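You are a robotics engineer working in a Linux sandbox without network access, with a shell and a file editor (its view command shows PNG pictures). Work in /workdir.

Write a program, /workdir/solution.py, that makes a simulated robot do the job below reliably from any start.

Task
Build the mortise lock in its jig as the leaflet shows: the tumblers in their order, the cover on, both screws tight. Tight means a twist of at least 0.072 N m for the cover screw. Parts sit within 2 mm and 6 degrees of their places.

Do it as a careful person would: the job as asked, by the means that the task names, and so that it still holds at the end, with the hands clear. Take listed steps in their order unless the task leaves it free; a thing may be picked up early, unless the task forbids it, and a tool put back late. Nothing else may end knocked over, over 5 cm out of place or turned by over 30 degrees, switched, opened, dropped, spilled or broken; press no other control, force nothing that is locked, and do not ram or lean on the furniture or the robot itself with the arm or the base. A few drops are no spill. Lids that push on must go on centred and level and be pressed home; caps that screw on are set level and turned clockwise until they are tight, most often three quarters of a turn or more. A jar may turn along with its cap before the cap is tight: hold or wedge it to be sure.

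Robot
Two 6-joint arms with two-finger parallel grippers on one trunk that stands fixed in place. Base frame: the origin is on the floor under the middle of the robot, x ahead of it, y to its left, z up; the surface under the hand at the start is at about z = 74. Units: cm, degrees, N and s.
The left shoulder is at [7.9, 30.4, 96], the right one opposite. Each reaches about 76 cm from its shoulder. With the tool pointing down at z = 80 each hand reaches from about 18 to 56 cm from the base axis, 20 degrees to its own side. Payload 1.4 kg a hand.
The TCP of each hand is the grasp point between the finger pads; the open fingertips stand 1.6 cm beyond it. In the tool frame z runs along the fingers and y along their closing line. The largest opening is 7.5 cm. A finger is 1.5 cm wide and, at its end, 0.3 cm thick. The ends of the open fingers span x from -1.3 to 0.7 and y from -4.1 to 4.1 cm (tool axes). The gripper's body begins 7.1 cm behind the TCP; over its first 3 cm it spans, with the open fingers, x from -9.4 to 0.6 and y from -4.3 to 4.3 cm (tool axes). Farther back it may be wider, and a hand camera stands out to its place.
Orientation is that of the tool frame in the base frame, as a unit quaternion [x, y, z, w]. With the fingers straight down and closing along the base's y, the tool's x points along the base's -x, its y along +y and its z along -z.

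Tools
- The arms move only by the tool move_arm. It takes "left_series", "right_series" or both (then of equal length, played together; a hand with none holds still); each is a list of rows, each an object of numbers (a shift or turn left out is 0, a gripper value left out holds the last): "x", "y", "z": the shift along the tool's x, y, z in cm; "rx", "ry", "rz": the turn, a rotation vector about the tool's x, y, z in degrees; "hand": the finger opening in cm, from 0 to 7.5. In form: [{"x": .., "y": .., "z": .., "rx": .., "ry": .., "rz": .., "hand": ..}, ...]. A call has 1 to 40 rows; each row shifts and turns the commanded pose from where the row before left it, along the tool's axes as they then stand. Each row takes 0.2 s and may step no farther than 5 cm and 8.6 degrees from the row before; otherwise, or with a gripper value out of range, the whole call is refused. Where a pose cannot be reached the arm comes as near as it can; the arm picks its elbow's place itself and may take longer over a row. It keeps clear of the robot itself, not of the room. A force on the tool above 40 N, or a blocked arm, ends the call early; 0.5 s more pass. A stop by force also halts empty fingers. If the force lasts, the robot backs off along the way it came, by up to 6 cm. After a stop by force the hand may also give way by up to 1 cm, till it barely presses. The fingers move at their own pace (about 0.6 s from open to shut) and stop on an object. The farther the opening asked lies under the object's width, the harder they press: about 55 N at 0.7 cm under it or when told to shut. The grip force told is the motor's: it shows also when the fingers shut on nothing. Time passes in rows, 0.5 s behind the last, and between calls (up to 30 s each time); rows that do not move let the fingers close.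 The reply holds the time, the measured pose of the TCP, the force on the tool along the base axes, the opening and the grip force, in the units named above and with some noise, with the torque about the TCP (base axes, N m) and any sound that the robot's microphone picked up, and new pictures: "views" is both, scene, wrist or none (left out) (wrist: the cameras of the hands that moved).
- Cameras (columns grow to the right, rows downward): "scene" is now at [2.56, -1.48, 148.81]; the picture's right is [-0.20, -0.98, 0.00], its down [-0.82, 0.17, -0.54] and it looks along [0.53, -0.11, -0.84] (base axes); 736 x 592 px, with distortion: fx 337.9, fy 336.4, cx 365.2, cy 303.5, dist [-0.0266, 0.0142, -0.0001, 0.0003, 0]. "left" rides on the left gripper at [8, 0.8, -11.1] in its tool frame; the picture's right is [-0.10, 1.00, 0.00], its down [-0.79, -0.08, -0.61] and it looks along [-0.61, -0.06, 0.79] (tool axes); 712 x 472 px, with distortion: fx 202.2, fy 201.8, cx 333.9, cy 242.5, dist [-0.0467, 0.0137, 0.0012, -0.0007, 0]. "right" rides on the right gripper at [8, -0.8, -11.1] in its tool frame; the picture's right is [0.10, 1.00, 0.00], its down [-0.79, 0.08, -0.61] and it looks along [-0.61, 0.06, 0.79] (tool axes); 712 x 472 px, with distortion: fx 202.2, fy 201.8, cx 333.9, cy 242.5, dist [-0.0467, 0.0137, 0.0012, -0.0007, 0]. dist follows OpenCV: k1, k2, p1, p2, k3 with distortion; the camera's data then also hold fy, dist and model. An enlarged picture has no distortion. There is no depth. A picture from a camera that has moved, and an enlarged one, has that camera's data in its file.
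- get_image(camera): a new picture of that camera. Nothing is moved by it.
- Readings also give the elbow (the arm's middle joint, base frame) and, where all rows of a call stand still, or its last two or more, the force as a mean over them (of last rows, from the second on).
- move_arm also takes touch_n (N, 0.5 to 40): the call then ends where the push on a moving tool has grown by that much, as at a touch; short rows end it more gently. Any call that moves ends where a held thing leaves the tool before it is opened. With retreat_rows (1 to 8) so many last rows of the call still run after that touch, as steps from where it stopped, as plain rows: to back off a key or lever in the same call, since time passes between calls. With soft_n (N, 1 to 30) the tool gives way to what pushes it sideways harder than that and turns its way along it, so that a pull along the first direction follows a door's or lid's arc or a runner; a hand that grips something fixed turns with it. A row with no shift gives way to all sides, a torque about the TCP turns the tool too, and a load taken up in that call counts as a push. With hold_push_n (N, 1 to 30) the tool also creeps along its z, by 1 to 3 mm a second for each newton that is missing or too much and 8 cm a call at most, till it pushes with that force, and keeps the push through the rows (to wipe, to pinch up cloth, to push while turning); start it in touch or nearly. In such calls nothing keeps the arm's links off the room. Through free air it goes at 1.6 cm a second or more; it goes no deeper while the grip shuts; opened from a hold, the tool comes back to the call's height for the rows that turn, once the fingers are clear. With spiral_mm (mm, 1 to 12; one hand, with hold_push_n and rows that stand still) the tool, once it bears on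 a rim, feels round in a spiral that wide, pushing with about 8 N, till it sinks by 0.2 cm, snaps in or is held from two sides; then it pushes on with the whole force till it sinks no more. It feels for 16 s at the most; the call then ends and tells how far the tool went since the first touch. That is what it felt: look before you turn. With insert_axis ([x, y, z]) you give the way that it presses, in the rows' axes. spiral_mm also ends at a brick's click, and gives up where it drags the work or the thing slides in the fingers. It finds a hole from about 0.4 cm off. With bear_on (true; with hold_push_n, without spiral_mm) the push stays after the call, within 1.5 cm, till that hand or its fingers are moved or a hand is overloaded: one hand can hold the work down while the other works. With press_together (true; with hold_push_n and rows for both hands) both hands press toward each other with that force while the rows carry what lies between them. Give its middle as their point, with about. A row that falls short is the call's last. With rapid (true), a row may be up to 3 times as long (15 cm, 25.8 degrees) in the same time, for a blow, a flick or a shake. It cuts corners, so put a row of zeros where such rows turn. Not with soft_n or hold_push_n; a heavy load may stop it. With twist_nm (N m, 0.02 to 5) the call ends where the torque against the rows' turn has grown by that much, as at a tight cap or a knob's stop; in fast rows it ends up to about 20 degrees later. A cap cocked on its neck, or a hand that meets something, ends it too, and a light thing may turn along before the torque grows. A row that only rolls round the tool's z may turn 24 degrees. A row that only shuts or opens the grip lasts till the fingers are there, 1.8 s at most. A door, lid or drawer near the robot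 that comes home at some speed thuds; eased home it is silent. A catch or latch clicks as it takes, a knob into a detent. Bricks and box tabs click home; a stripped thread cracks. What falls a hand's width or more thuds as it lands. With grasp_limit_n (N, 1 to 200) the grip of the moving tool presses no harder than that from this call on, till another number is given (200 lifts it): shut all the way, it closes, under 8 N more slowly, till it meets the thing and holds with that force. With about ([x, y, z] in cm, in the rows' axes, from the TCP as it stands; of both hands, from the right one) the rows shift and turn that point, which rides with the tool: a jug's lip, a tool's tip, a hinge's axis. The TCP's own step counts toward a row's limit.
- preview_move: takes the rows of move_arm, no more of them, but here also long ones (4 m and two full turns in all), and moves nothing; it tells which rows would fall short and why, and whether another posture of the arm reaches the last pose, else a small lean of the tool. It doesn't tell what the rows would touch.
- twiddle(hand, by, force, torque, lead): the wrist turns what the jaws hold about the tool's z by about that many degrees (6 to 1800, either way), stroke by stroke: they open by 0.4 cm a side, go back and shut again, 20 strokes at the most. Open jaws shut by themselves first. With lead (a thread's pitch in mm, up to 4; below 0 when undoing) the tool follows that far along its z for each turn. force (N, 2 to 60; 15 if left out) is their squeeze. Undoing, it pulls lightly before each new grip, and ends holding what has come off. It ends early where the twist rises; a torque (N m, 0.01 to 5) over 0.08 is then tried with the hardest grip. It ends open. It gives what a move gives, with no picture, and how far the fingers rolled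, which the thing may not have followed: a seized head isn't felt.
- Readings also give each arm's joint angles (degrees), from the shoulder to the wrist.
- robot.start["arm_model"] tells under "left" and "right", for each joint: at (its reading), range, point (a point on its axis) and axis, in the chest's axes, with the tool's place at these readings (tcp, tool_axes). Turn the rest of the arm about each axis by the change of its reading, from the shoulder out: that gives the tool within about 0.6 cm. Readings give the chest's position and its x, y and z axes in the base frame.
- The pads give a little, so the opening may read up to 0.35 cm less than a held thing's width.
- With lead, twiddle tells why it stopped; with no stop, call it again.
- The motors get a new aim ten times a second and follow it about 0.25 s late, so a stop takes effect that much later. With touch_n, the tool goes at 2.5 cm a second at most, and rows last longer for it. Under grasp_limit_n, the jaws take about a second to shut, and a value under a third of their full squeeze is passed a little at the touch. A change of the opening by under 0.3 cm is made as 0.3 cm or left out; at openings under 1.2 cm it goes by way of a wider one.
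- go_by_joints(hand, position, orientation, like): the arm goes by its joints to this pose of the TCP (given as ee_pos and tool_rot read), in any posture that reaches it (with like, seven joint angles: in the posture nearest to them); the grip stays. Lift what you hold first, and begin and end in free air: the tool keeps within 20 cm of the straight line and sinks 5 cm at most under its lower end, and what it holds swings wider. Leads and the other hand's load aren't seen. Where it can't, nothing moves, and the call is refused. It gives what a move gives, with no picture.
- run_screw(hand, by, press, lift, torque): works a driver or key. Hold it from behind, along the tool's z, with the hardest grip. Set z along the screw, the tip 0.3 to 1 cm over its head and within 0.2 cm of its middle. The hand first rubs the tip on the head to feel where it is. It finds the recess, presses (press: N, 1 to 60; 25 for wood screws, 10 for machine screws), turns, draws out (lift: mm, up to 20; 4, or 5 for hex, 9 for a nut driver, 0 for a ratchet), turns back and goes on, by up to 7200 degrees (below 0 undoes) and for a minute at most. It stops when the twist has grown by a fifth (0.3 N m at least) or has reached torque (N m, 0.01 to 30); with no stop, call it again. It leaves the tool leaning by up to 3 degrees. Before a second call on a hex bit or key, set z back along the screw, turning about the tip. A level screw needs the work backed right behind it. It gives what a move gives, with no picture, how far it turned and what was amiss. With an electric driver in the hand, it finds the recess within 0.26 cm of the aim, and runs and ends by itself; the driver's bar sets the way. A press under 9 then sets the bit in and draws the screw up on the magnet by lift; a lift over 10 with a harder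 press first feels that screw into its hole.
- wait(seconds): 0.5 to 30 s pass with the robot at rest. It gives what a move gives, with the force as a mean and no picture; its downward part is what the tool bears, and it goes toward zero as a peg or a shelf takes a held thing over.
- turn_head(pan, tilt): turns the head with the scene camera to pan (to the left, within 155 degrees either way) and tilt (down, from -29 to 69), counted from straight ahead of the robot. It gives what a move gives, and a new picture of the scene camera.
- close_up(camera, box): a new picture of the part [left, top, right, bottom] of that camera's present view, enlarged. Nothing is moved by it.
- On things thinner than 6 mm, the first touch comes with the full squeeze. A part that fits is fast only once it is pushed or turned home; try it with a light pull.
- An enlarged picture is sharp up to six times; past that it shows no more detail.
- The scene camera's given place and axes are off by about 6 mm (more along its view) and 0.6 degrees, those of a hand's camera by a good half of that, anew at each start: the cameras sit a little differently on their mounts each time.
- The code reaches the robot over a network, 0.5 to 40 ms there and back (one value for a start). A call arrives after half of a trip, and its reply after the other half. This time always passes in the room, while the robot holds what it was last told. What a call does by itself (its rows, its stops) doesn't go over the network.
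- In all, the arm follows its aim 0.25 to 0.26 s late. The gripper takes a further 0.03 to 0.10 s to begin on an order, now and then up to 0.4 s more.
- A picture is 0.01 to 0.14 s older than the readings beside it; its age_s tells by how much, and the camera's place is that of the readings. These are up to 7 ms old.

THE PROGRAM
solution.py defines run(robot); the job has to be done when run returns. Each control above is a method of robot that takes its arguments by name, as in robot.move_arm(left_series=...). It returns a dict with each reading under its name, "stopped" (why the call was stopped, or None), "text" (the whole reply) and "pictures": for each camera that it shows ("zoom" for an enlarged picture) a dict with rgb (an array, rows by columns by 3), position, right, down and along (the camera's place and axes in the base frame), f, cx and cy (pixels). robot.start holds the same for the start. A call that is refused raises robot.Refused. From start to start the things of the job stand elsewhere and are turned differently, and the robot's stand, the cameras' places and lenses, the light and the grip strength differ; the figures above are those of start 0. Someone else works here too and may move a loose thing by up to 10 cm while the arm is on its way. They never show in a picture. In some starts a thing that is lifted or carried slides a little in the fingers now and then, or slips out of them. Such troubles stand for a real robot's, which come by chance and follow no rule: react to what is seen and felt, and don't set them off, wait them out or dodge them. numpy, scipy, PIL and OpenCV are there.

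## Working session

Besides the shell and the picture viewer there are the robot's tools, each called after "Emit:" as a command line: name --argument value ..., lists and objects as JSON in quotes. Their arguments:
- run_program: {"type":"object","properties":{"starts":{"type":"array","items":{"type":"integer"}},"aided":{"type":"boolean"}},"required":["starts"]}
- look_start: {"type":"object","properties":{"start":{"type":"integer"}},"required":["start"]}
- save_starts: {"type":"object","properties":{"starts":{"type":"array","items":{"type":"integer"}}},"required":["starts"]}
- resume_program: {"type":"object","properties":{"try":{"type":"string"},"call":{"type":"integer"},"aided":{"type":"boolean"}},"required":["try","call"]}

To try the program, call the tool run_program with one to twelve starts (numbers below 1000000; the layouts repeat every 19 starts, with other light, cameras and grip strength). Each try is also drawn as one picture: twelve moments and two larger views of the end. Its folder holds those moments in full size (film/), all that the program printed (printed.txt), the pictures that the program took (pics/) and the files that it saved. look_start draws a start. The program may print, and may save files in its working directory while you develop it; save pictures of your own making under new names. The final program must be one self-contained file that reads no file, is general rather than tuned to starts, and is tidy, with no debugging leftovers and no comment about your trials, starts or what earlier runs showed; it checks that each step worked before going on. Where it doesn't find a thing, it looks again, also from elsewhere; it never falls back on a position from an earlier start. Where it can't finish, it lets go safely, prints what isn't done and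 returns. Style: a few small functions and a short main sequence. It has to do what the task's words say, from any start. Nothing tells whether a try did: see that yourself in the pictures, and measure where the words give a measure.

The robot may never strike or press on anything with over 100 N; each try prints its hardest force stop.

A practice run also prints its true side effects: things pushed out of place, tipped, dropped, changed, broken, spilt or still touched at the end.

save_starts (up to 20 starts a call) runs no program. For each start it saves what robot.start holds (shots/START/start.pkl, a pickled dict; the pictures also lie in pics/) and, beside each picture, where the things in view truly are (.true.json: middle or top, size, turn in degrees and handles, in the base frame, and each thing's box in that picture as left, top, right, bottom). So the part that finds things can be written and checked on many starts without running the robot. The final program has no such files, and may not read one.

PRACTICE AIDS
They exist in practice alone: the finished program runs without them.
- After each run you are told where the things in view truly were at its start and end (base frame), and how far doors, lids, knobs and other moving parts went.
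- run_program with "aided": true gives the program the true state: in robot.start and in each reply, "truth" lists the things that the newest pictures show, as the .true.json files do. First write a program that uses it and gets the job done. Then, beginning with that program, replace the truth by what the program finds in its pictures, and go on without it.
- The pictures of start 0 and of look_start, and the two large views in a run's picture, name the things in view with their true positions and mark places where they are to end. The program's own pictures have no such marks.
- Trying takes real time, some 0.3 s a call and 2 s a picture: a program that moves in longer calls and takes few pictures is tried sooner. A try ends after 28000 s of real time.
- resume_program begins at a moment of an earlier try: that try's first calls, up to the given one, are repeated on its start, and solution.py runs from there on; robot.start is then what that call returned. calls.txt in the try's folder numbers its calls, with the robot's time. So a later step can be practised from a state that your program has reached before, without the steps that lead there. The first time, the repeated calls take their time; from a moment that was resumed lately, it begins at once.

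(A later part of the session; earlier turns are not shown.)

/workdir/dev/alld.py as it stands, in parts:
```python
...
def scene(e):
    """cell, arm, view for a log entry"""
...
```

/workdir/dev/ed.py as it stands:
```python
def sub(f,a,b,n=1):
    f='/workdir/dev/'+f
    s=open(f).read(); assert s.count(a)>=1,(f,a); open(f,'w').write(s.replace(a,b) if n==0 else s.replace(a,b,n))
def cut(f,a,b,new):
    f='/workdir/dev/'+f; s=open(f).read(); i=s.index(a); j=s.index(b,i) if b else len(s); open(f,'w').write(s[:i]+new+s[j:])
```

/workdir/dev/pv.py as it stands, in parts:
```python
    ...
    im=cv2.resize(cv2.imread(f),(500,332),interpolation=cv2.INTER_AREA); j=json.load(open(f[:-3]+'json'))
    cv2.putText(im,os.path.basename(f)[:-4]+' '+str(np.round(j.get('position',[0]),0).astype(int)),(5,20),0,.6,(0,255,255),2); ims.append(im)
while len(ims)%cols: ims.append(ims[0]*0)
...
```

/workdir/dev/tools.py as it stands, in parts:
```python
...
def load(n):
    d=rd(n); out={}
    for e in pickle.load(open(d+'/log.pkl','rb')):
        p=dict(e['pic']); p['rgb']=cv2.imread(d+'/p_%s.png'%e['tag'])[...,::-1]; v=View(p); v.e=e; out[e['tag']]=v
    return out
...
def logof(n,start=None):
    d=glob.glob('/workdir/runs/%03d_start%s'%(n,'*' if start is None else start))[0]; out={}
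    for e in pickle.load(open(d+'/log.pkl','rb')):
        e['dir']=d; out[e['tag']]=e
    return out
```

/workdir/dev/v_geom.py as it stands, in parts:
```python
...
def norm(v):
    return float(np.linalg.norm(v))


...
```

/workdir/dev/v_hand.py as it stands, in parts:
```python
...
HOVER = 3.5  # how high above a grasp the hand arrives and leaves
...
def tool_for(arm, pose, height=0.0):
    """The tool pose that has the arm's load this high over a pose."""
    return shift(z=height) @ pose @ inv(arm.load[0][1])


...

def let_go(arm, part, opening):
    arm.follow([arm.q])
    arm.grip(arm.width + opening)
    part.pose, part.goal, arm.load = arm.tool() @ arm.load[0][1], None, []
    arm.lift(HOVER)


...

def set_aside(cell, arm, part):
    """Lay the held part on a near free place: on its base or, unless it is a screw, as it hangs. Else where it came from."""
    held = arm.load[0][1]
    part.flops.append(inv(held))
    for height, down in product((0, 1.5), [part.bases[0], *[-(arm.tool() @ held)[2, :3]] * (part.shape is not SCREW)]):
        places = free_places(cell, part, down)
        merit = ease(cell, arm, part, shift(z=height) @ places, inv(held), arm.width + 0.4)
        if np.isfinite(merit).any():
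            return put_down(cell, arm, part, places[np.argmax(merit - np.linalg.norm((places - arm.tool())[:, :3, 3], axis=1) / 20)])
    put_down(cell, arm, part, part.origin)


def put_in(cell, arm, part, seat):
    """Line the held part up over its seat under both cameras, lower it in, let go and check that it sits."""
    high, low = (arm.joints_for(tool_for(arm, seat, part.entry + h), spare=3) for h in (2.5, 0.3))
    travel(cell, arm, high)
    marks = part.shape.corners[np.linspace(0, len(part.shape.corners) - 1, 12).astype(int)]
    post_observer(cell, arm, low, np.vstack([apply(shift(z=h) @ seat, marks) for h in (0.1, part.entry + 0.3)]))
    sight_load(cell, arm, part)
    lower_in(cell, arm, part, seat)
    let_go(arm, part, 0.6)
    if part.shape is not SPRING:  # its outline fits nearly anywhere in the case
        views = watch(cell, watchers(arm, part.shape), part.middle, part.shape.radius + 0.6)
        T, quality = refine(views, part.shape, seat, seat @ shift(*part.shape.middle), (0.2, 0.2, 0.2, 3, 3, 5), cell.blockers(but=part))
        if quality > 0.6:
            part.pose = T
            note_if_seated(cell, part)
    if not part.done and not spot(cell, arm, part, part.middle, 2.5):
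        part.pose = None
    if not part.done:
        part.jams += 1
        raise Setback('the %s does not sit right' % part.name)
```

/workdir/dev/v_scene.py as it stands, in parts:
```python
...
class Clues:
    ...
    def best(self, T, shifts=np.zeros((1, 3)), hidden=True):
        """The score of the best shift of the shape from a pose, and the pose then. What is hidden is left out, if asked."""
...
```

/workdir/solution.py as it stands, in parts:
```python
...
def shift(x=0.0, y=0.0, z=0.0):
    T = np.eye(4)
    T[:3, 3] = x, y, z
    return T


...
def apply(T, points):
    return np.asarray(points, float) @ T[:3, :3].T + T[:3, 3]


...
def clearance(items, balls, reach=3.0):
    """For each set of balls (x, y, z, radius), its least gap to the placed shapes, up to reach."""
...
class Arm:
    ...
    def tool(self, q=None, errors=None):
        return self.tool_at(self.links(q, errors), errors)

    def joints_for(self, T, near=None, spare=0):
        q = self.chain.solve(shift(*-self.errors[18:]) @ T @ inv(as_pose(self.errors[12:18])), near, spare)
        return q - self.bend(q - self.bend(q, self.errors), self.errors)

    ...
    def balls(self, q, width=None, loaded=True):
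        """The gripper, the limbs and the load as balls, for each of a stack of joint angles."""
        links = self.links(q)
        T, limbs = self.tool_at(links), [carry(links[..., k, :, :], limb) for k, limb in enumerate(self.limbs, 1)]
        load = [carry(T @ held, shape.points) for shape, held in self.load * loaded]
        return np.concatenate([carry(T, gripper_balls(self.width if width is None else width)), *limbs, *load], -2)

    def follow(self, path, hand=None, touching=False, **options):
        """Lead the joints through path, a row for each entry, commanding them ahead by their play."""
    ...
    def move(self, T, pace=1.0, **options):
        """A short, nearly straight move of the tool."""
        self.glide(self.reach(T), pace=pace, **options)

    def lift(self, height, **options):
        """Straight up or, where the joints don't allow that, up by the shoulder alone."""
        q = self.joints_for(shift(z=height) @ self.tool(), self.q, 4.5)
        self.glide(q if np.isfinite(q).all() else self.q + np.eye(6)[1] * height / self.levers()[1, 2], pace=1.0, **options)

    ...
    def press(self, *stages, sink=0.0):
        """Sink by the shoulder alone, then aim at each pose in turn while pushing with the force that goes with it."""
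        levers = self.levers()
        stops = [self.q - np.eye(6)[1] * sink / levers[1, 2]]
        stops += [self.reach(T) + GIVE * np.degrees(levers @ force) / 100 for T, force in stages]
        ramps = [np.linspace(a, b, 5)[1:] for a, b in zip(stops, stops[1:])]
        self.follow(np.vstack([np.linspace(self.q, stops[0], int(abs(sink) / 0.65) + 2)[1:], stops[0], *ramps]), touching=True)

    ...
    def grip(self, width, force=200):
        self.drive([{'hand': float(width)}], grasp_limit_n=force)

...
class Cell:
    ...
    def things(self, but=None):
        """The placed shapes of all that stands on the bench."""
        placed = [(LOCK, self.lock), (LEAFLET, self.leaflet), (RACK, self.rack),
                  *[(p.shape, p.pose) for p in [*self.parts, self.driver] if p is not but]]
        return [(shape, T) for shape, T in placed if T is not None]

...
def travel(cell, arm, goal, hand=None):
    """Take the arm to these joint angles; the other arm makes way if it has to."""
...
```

View /tmp/a.png

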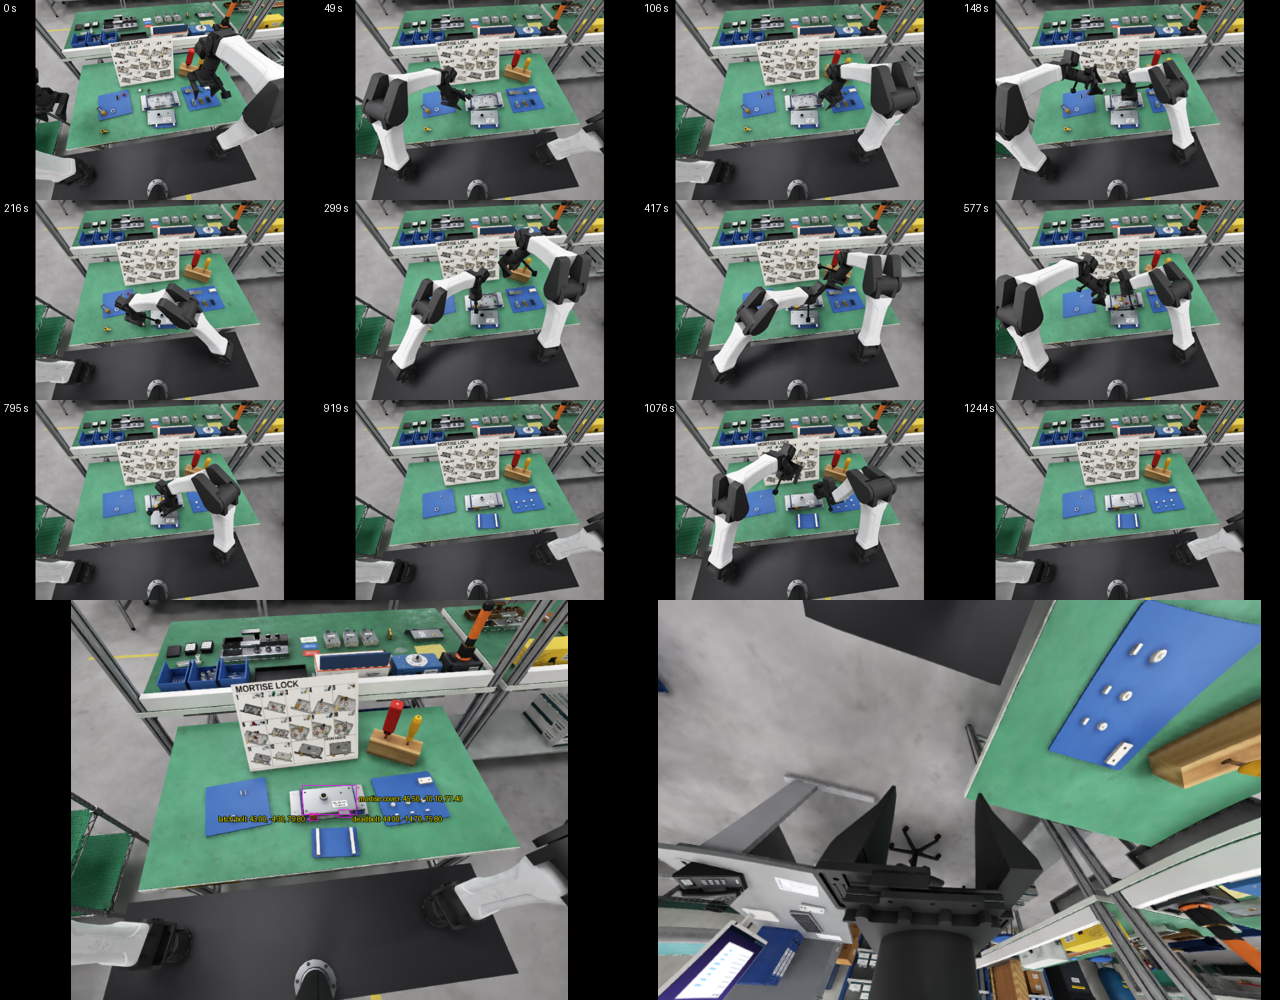

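```bash
cd /workdir/runs; cat > /workdir/dev/sv.py <<'E'
#!/usr/bin/env python3
"""the last close-up of each screw hole, taken by the watching (left) camera"""
import glob,cv2,numpy as np,os,json,sys,re
run=sys.argv[1]; ims=[]
for spec in sys.argv[2:]:
    s,x,y=spec.split(','); d='/workdir/runs/%s_start%s'%(run,s)
    fs=sorted(glob.glob(d+'/pics/*_zoom.png'),key=lambda f:int(os.path.basename(f).split('_')[0]))
    holes=np.array([(float(x)-3.8,float(y)+7.9,78.3),(float(x)+3.8,float(y)-7.9,78.3)]); best=[None,None]
    for f in fs[-60:]:
        j=json.load(open(f[:-3]+'json')); p=np.array(j['position']); im=None
        R=np.array([j['right'],j['down'],j['along']]); ray=R.T@np.array([(356-j['cx'])/j['f'],(236-j['cy'])/j['f'],1]); ray/=np.linalg.norm(ray)
        miss=np.linalg.norm(np.cross(holes-p,ray),axis=1); k=miss.argmin()
        if miss[k]<5.5 and j['f']>700: best[k]=f
    for f in best:
        im=np.zeros((472,712,3),np.uint8) if f is None else cv2.imread(f)
        h,w=im.shape[:2]; im=cv2.resize(im,(400,266),interpolation=cv2.INTER_AREA); cv2.putText(im,s+' '+os.path.basename(f or 'none')[:4],(5,20),0,.6,(0,255,255),2); ims.append(im)
while len(ims)%4: ims.append(ims[0]*0)
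cv2.imwrite('/tmp/a.png',np.vstack([np.hstack(ims[k:k+4]) for k in range(0,len(ims),4)]))
E
python3 /workdir/dev/sv.py 077 240,50.5,-10 243,45.5,-10 244,50.5,-5 245,50.5,5 247,45.5,-15 249,55.5,-5
```

```text
(no output)
```

View /tmp/a.png

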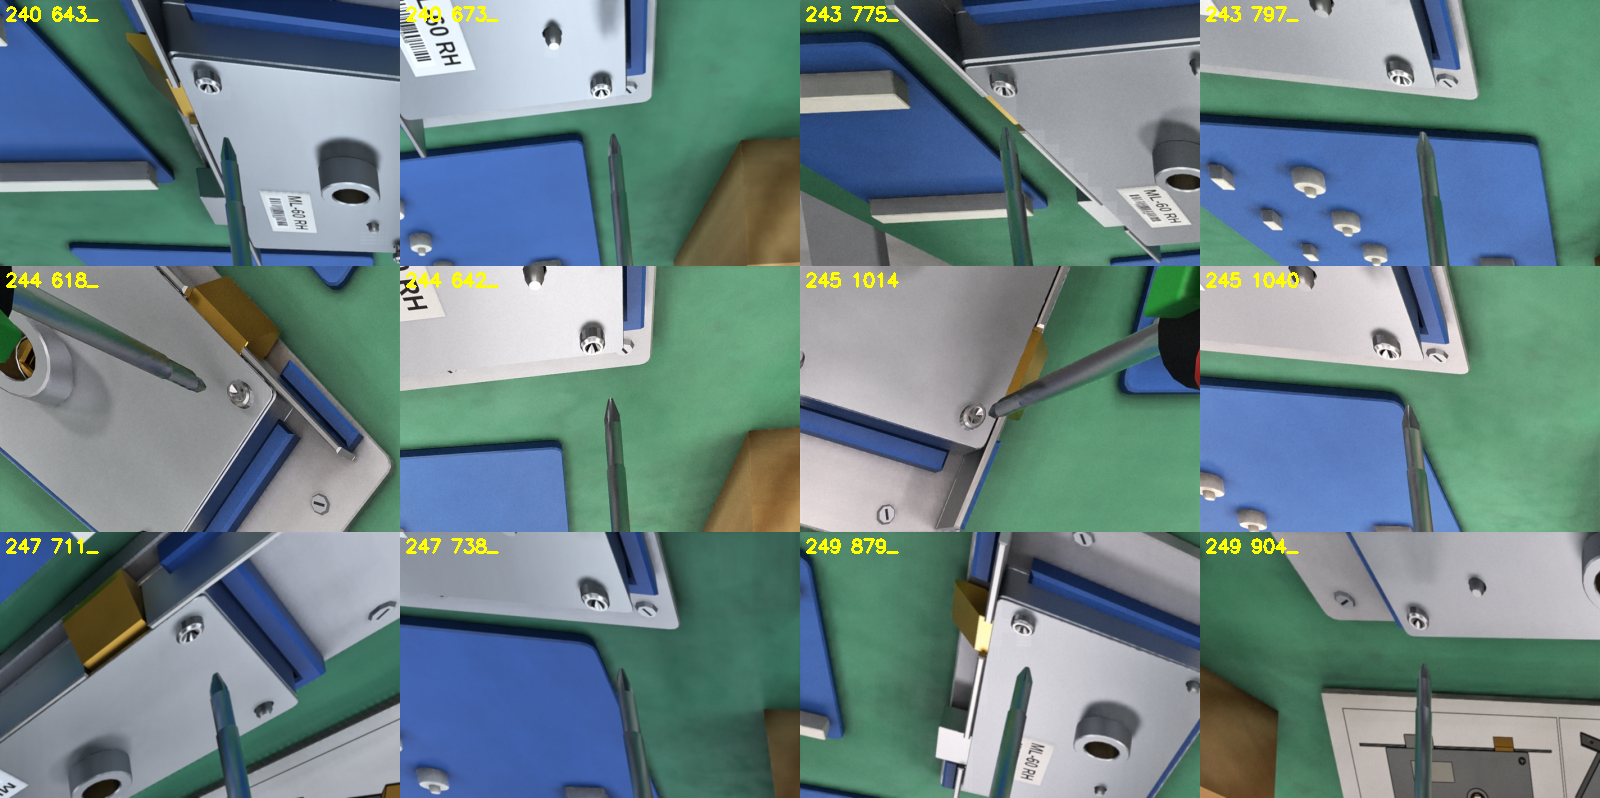

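```bash
cd /workdir/dev; cat > /tmp/e1.py <<'E'
from ed import *
cut('v_hand.py','def let_go','def set_aside','''def let_go(arm, part, opening, height):
    arm.follow([arm.q])
    arm.grip(arm.width + opening)
    part.pose, part.goal, arm.load = arm.tool() @ arm.load[0][1], None, []
    arm.lift(height)


def put_down(cell, arm, part, place):
    """Set the held part on the bench. It may tip and catch between the fingers, so they leave as wide open as there is room for."""
    travel(cell, arm, arm.joints_for(tool_for(arm, place, HOVER), spare=3))
    arm.move(tool_for(arm, place, 0.5))
    arm.press((tool_for(arm, place), (0, 0, -1)), sink=0.7)
    part.level = apply(place, part.shape.corners)[:, 2].min()
    let_go(arm, part, part.opening, 1.0)
    widths = np.linspace(arm.width, 7.5, 8)
    room = clearance(cell.things(but=part), arm.balls(np.tile(arm.q, (7, 1)), widths[1:]), 0.6) > 0.5
    arm.grip(widths[np.cumprod(room).sum()])
    arm.lift(HOVER - 1.0)


''')
sub('v_hand.py','let_go(arm, part, 0.6)','let_go(arm, part, 0.6, HOVER)')
E
PYTHONPATH=$PYTHONPATH:. python3 /tmp/e1.py; grep -n "let_go" v_*.py; ./fin; mkdir -p bak78; cp v_*.py bak78/; cp ../solution.py bak78/final.py
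cat > /tmp/t1.py <<'E'
import sys; sys.path.insert(0,'/workdir/dev')
from alld import *
import alld; alld.say=lambda *a:0
L=logof(74,'228')
for tag in '0441r','0458r','0492r':
    cell,arm,view=scene(L[tag]); part=cell.parts[10] if tag<'049' else cell.cover
    arm.q=arm.joints_for(shift(z=-2.5)@arm.tool(),arm.q,4.5); arm.width=3.2
    widths=np.linspace(arm.width,7.5,8)
    room=clearance(cell.things(but=part),arm.balls(np.tile(arm.q,(7,1)),widths[1:]),0.6)>0.5
    print(room,widths[np.cumprod(room).sum()])
E
python3 /tmp/t1.py
cat > diagA.py <<'E'
import numpy as np
from scipy.spatial.transform import Rotation
def run(robot):
    r=robot.move_arm(left_series=[{}]); print('width',r['left_gripper_width'],r['left_ee_pos'])
    robot.get_image(camera='left')
    up=Rotation.from_quat(r['left_tool_rot']).inv().apply([0,0,1.0])
    r=robot.move_arm(left_series=[dict(zip('xyz',map(float,up)))]*6); print('width',r['left_gripper_width'],r['left_ee_pos'])
    robot.get_image(camera='left')
E
cat > diagB.py <<'E'
import numpy as np
from scipy.spatial.transform import Rotation
def run(robot):
    r=robot.move_arm(left_series=[{}]); print('width',r['left_gripper_width'],r['left_ee_pos'])
    robot.get_image(camera='left')
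    up=Rotation.from_quat(r['left_tool_rot']).inv().apply([0,0,1.0])
    r=robot.move_arm(left_series=[dict(zip('xyz',map(float,up*0.5)))]*3); print('width',r['left_gripper_width'],r['left_ee_pos'])
    robot.get_image(camera='left')
    robot.move_arm(left_series=[{'hand':7.5}])
    r=robot.move_arm(left_series=[dict(zip('xyz',map(float,up*0.8)))]*8); print('width',r['left_gripper_width'],r['left_ee_pos'])
    robot.get_image(camera='left')
E
```

```text
v_hand.py:493:def let_go(arm, part, opening, height):
v_hand.py:506:    let_go(arm, part, part.opening, 1.0)
v_hand.py:533:    let_go(arm, part, 0.6, HOVER)
unused ['_', '__init__', 'run']
undefined []
2257 lines; longest 150
[ True  True  True  True  True  True  True] 7.5
[ True  True  True  True  True  True  True] 7.5
[ True  True  True  True  True  True  True] 7.5
```

```bash
cp /workdir/dev/diagA.py /workdir/solution.py
```

```text
(no output)
```

Emit:
resume_program --try "077_start241" --call 248

```text
start 241: the program ran to its end; ended at 533 s after 4 calls; force stops 0; side effects: mortise follower on the floor; picture: runs/078_start241/film.png
truly, at the start (base frame, cm): latch bolt middle [58.6, 17.1, 75.1], turned -104.0 degrees; bolt spring middle [50.3, 18.6, 75.1], turned -84.0 degrees; spindle follower middle [37.0, 19.5, 75.6], turned 150.0 degrees; return rocker middle [46.5, 30.4, 75.2], turned -129.0 degrees; throw cam middle [63.4, 29.0, 74.7], turned 19.0 degrees; clutch motor middle [46.4, 23.9, 75.2], turned -177.0 degrees; deadbolt middle [53.7, -34.9, 75.2], turned -117.0 degrees; brass tumbler middle [43.4, -37.1, 75.4], turned -95.0 degrees; black tumbler middle [42.9, -42.6, 75.4], turned -95.0 degrees; steel tumbler middle [43.9, -31.6, 75.4], turned -95.0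 degrees; bolt switch middle [41.2, -58.0, 74.7], turned -94.0 degrees; mortise cover middle [39.8, -7.0, 76.2], turned -85.0 degrees; cover screw middle [41.8, -19.3, 74.3], turned -12.0 degrees; cover screw middle [48.6, -43.9, 74.9], turned 4.0 degrees; cover plate rest middle [39.7, -7.0, 74.7], turned -85.0 degrees; latch parts board middle [45.6, 20.6, 74.5], turned -84.0 degrees
truly, at the end (base frame, cm): latch bolt middle [53.0, -4.2, 75.8], turned -90.0 degrees; deadbolt middle [53.7, -34.9, 75.2], turned -117.0 degrees; brass tumbler middle [43.4, -37.1, 75.4], turned -95.0 degrees; black tumbler middle [42.9, -42.6, 75.4], turned -95.0 degrees; steel tumbler middle [43.9, -31.6, 75.4], turned -95.0 degrees; bolt switch middle [54.3, -17.4, 75.7], turned -91.0 degrees; mortise cover middle [39.8, -7.0, 76.2], turned -85.0 degrees; cover screw middle [41.8, -19.3, 74.3], turned -12.0 degrees; cover screw middle [48.6, -43.9, 74.9], turned 4.0 degrees; cover plate rest middle [39.7, -7.0, 74.7], turned -85.0 degrees; mortise case middle [55.3, -10.0, 76.0], turned -90.0 degrees; bolt parts board middle [47.6, -39.0, 74.8], turned -95.0 degrees; electric cross screwdriver middle [71.2, -35.7, 89.9], turned -115.0 degrees; cross screwdriver middle [67.8, -43.2, 84.1], turned -115.0 degrees; tool block middle [69.5, -39.5, 77.5], turned -115.0 degrees; latch parts board middle [45.6, 20.7, 74.5], turned -84.0 degrees
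truly, parts that move: way bar (green end pushed in: it drives in; red: o slides from -5 (shut) to 5 (open) mm: 5 at the start, 5 to 5 on the way, 5 at the end
width 3.21 [37.08, -19.93, 81.42]
width 3.21 [37.1, -19.88, 87.49]
```

```bash
cp /workdir/dev/diagB.py /workdir/solution.py
```

```text
(no output)
```

Emit:
resume_program --try "077_start241" --call 247

```text
start 241: the program ran to its end; ended at 534 s after 7 calls; force stops 0; side effects: mortise follower on the floor; picture: runs/079_start241/film.png
truly, at the start (base frame, cm): latch bolt middle [58.6, 17.1, 75.1], turned -104.0 degrees; bolt spring middle [50.3, 18.6, 75.1], turned -84.0 degrees; spindle follower middle [37.0, 19.5, 75.6], turned 150.0 degrees; return rocker middle [46.5, 30.4, 75.2], turned -129.0 degrees; throw cam middle [63.4, 29.0, 74.7], turned 19.0 degrees; clutch motor middle [46.4, 23.9, 75.2], turned -177.0 degrees; deadbolt middle [53.7, -34.9, 75.2], turned -117.0 degrees; brass tumbler middle [43.4, -37.1, 75.4], turned -95.0 degrees; black tumbler middle [42.9, -42.6, 75.4], turned -95.0 degrees; steel tumbler middle [43.9, -31.6, 75.4], turned -95.0 degrees; bolt switch middle [41.2, -58.0, 74.7], turned -94.0 degrees; mortise cover middle [39.8, -7.0, 76.2], turned -85.0 degrees; cover screw middle [41.8, -19.3, 74.3], turned -12.0 degrees; cover screw middle [48.6, -43.9, 74.9], turned 4.0 degrees; cover plate rest middle [39.7, -7.0, 74.7], turned -85.0 degrees; latch parts board middle [45.6, 20.6, 74.5], turned -84.0 degrees
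truly, at the end (base frame, cm): latch bolt middle [53.0, -4.2, 75.8], turned -90.0 degrees; deadbolt middle [53.7, -34.9, 75.2], turned -117.0 degrees; brass tumbler middle [43.4, -37.1, 75.4], turned -95.0 degrees; black tumbler middle [42.9, -42.6, 75.4], turned -95.0 degrees; steel tumbler middle [43.9, -31.6, 75.4], turned -95.0 degrees; bolt switch middle [54.3, -17.4, 75.7], turned -91.0 degrees; mortise cover middle [39.8, -6.9, 76.2], turned -86.0 degrees; cover screw middle [41.8, -19.3, 74.3], turned -12.0 degrees; cover screw middle [48.6, -43.9, 74.9], turned 4.0 degrees; cover plate rest middle [39.7, -7.0, 74.7], turned -85.0 degrees; mortise case middle [55.3, -10.0, 76.0], turned -90.0 degrees; bolt parts board middle [47.6, -39.0, 74.8], turned -95.0 degrees; electric cross screwdriver middle [71.2, -35.7, 89.9], turned -115.0 degrees; tool block middle [69.5, -39.5, 77.5], turned -115.0 degrees; cross screwdriver middle [67.8, -43.2, 84.1], turned -115.0 degrees; latch parts board middle [45.6, 20.7, 74.5], turned -84.0 degrees
truly, parts that move: way bar (green end pushed in: it drives in; red: o slides from -5 (shut) to 5 (open) mm: 5 at the start, 5 to 5 on the way, 5 at the end
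width 3.21 [36.74, -19.7, 77.7]
width 3.21 [36.56, -19.51, 77.72]
width 7.5 [36.66, -19.4, 84.0]
```

```bash
cp /workdir/dev/bak78/final.py /workdir/solution.py
```

```text
(no output)
```

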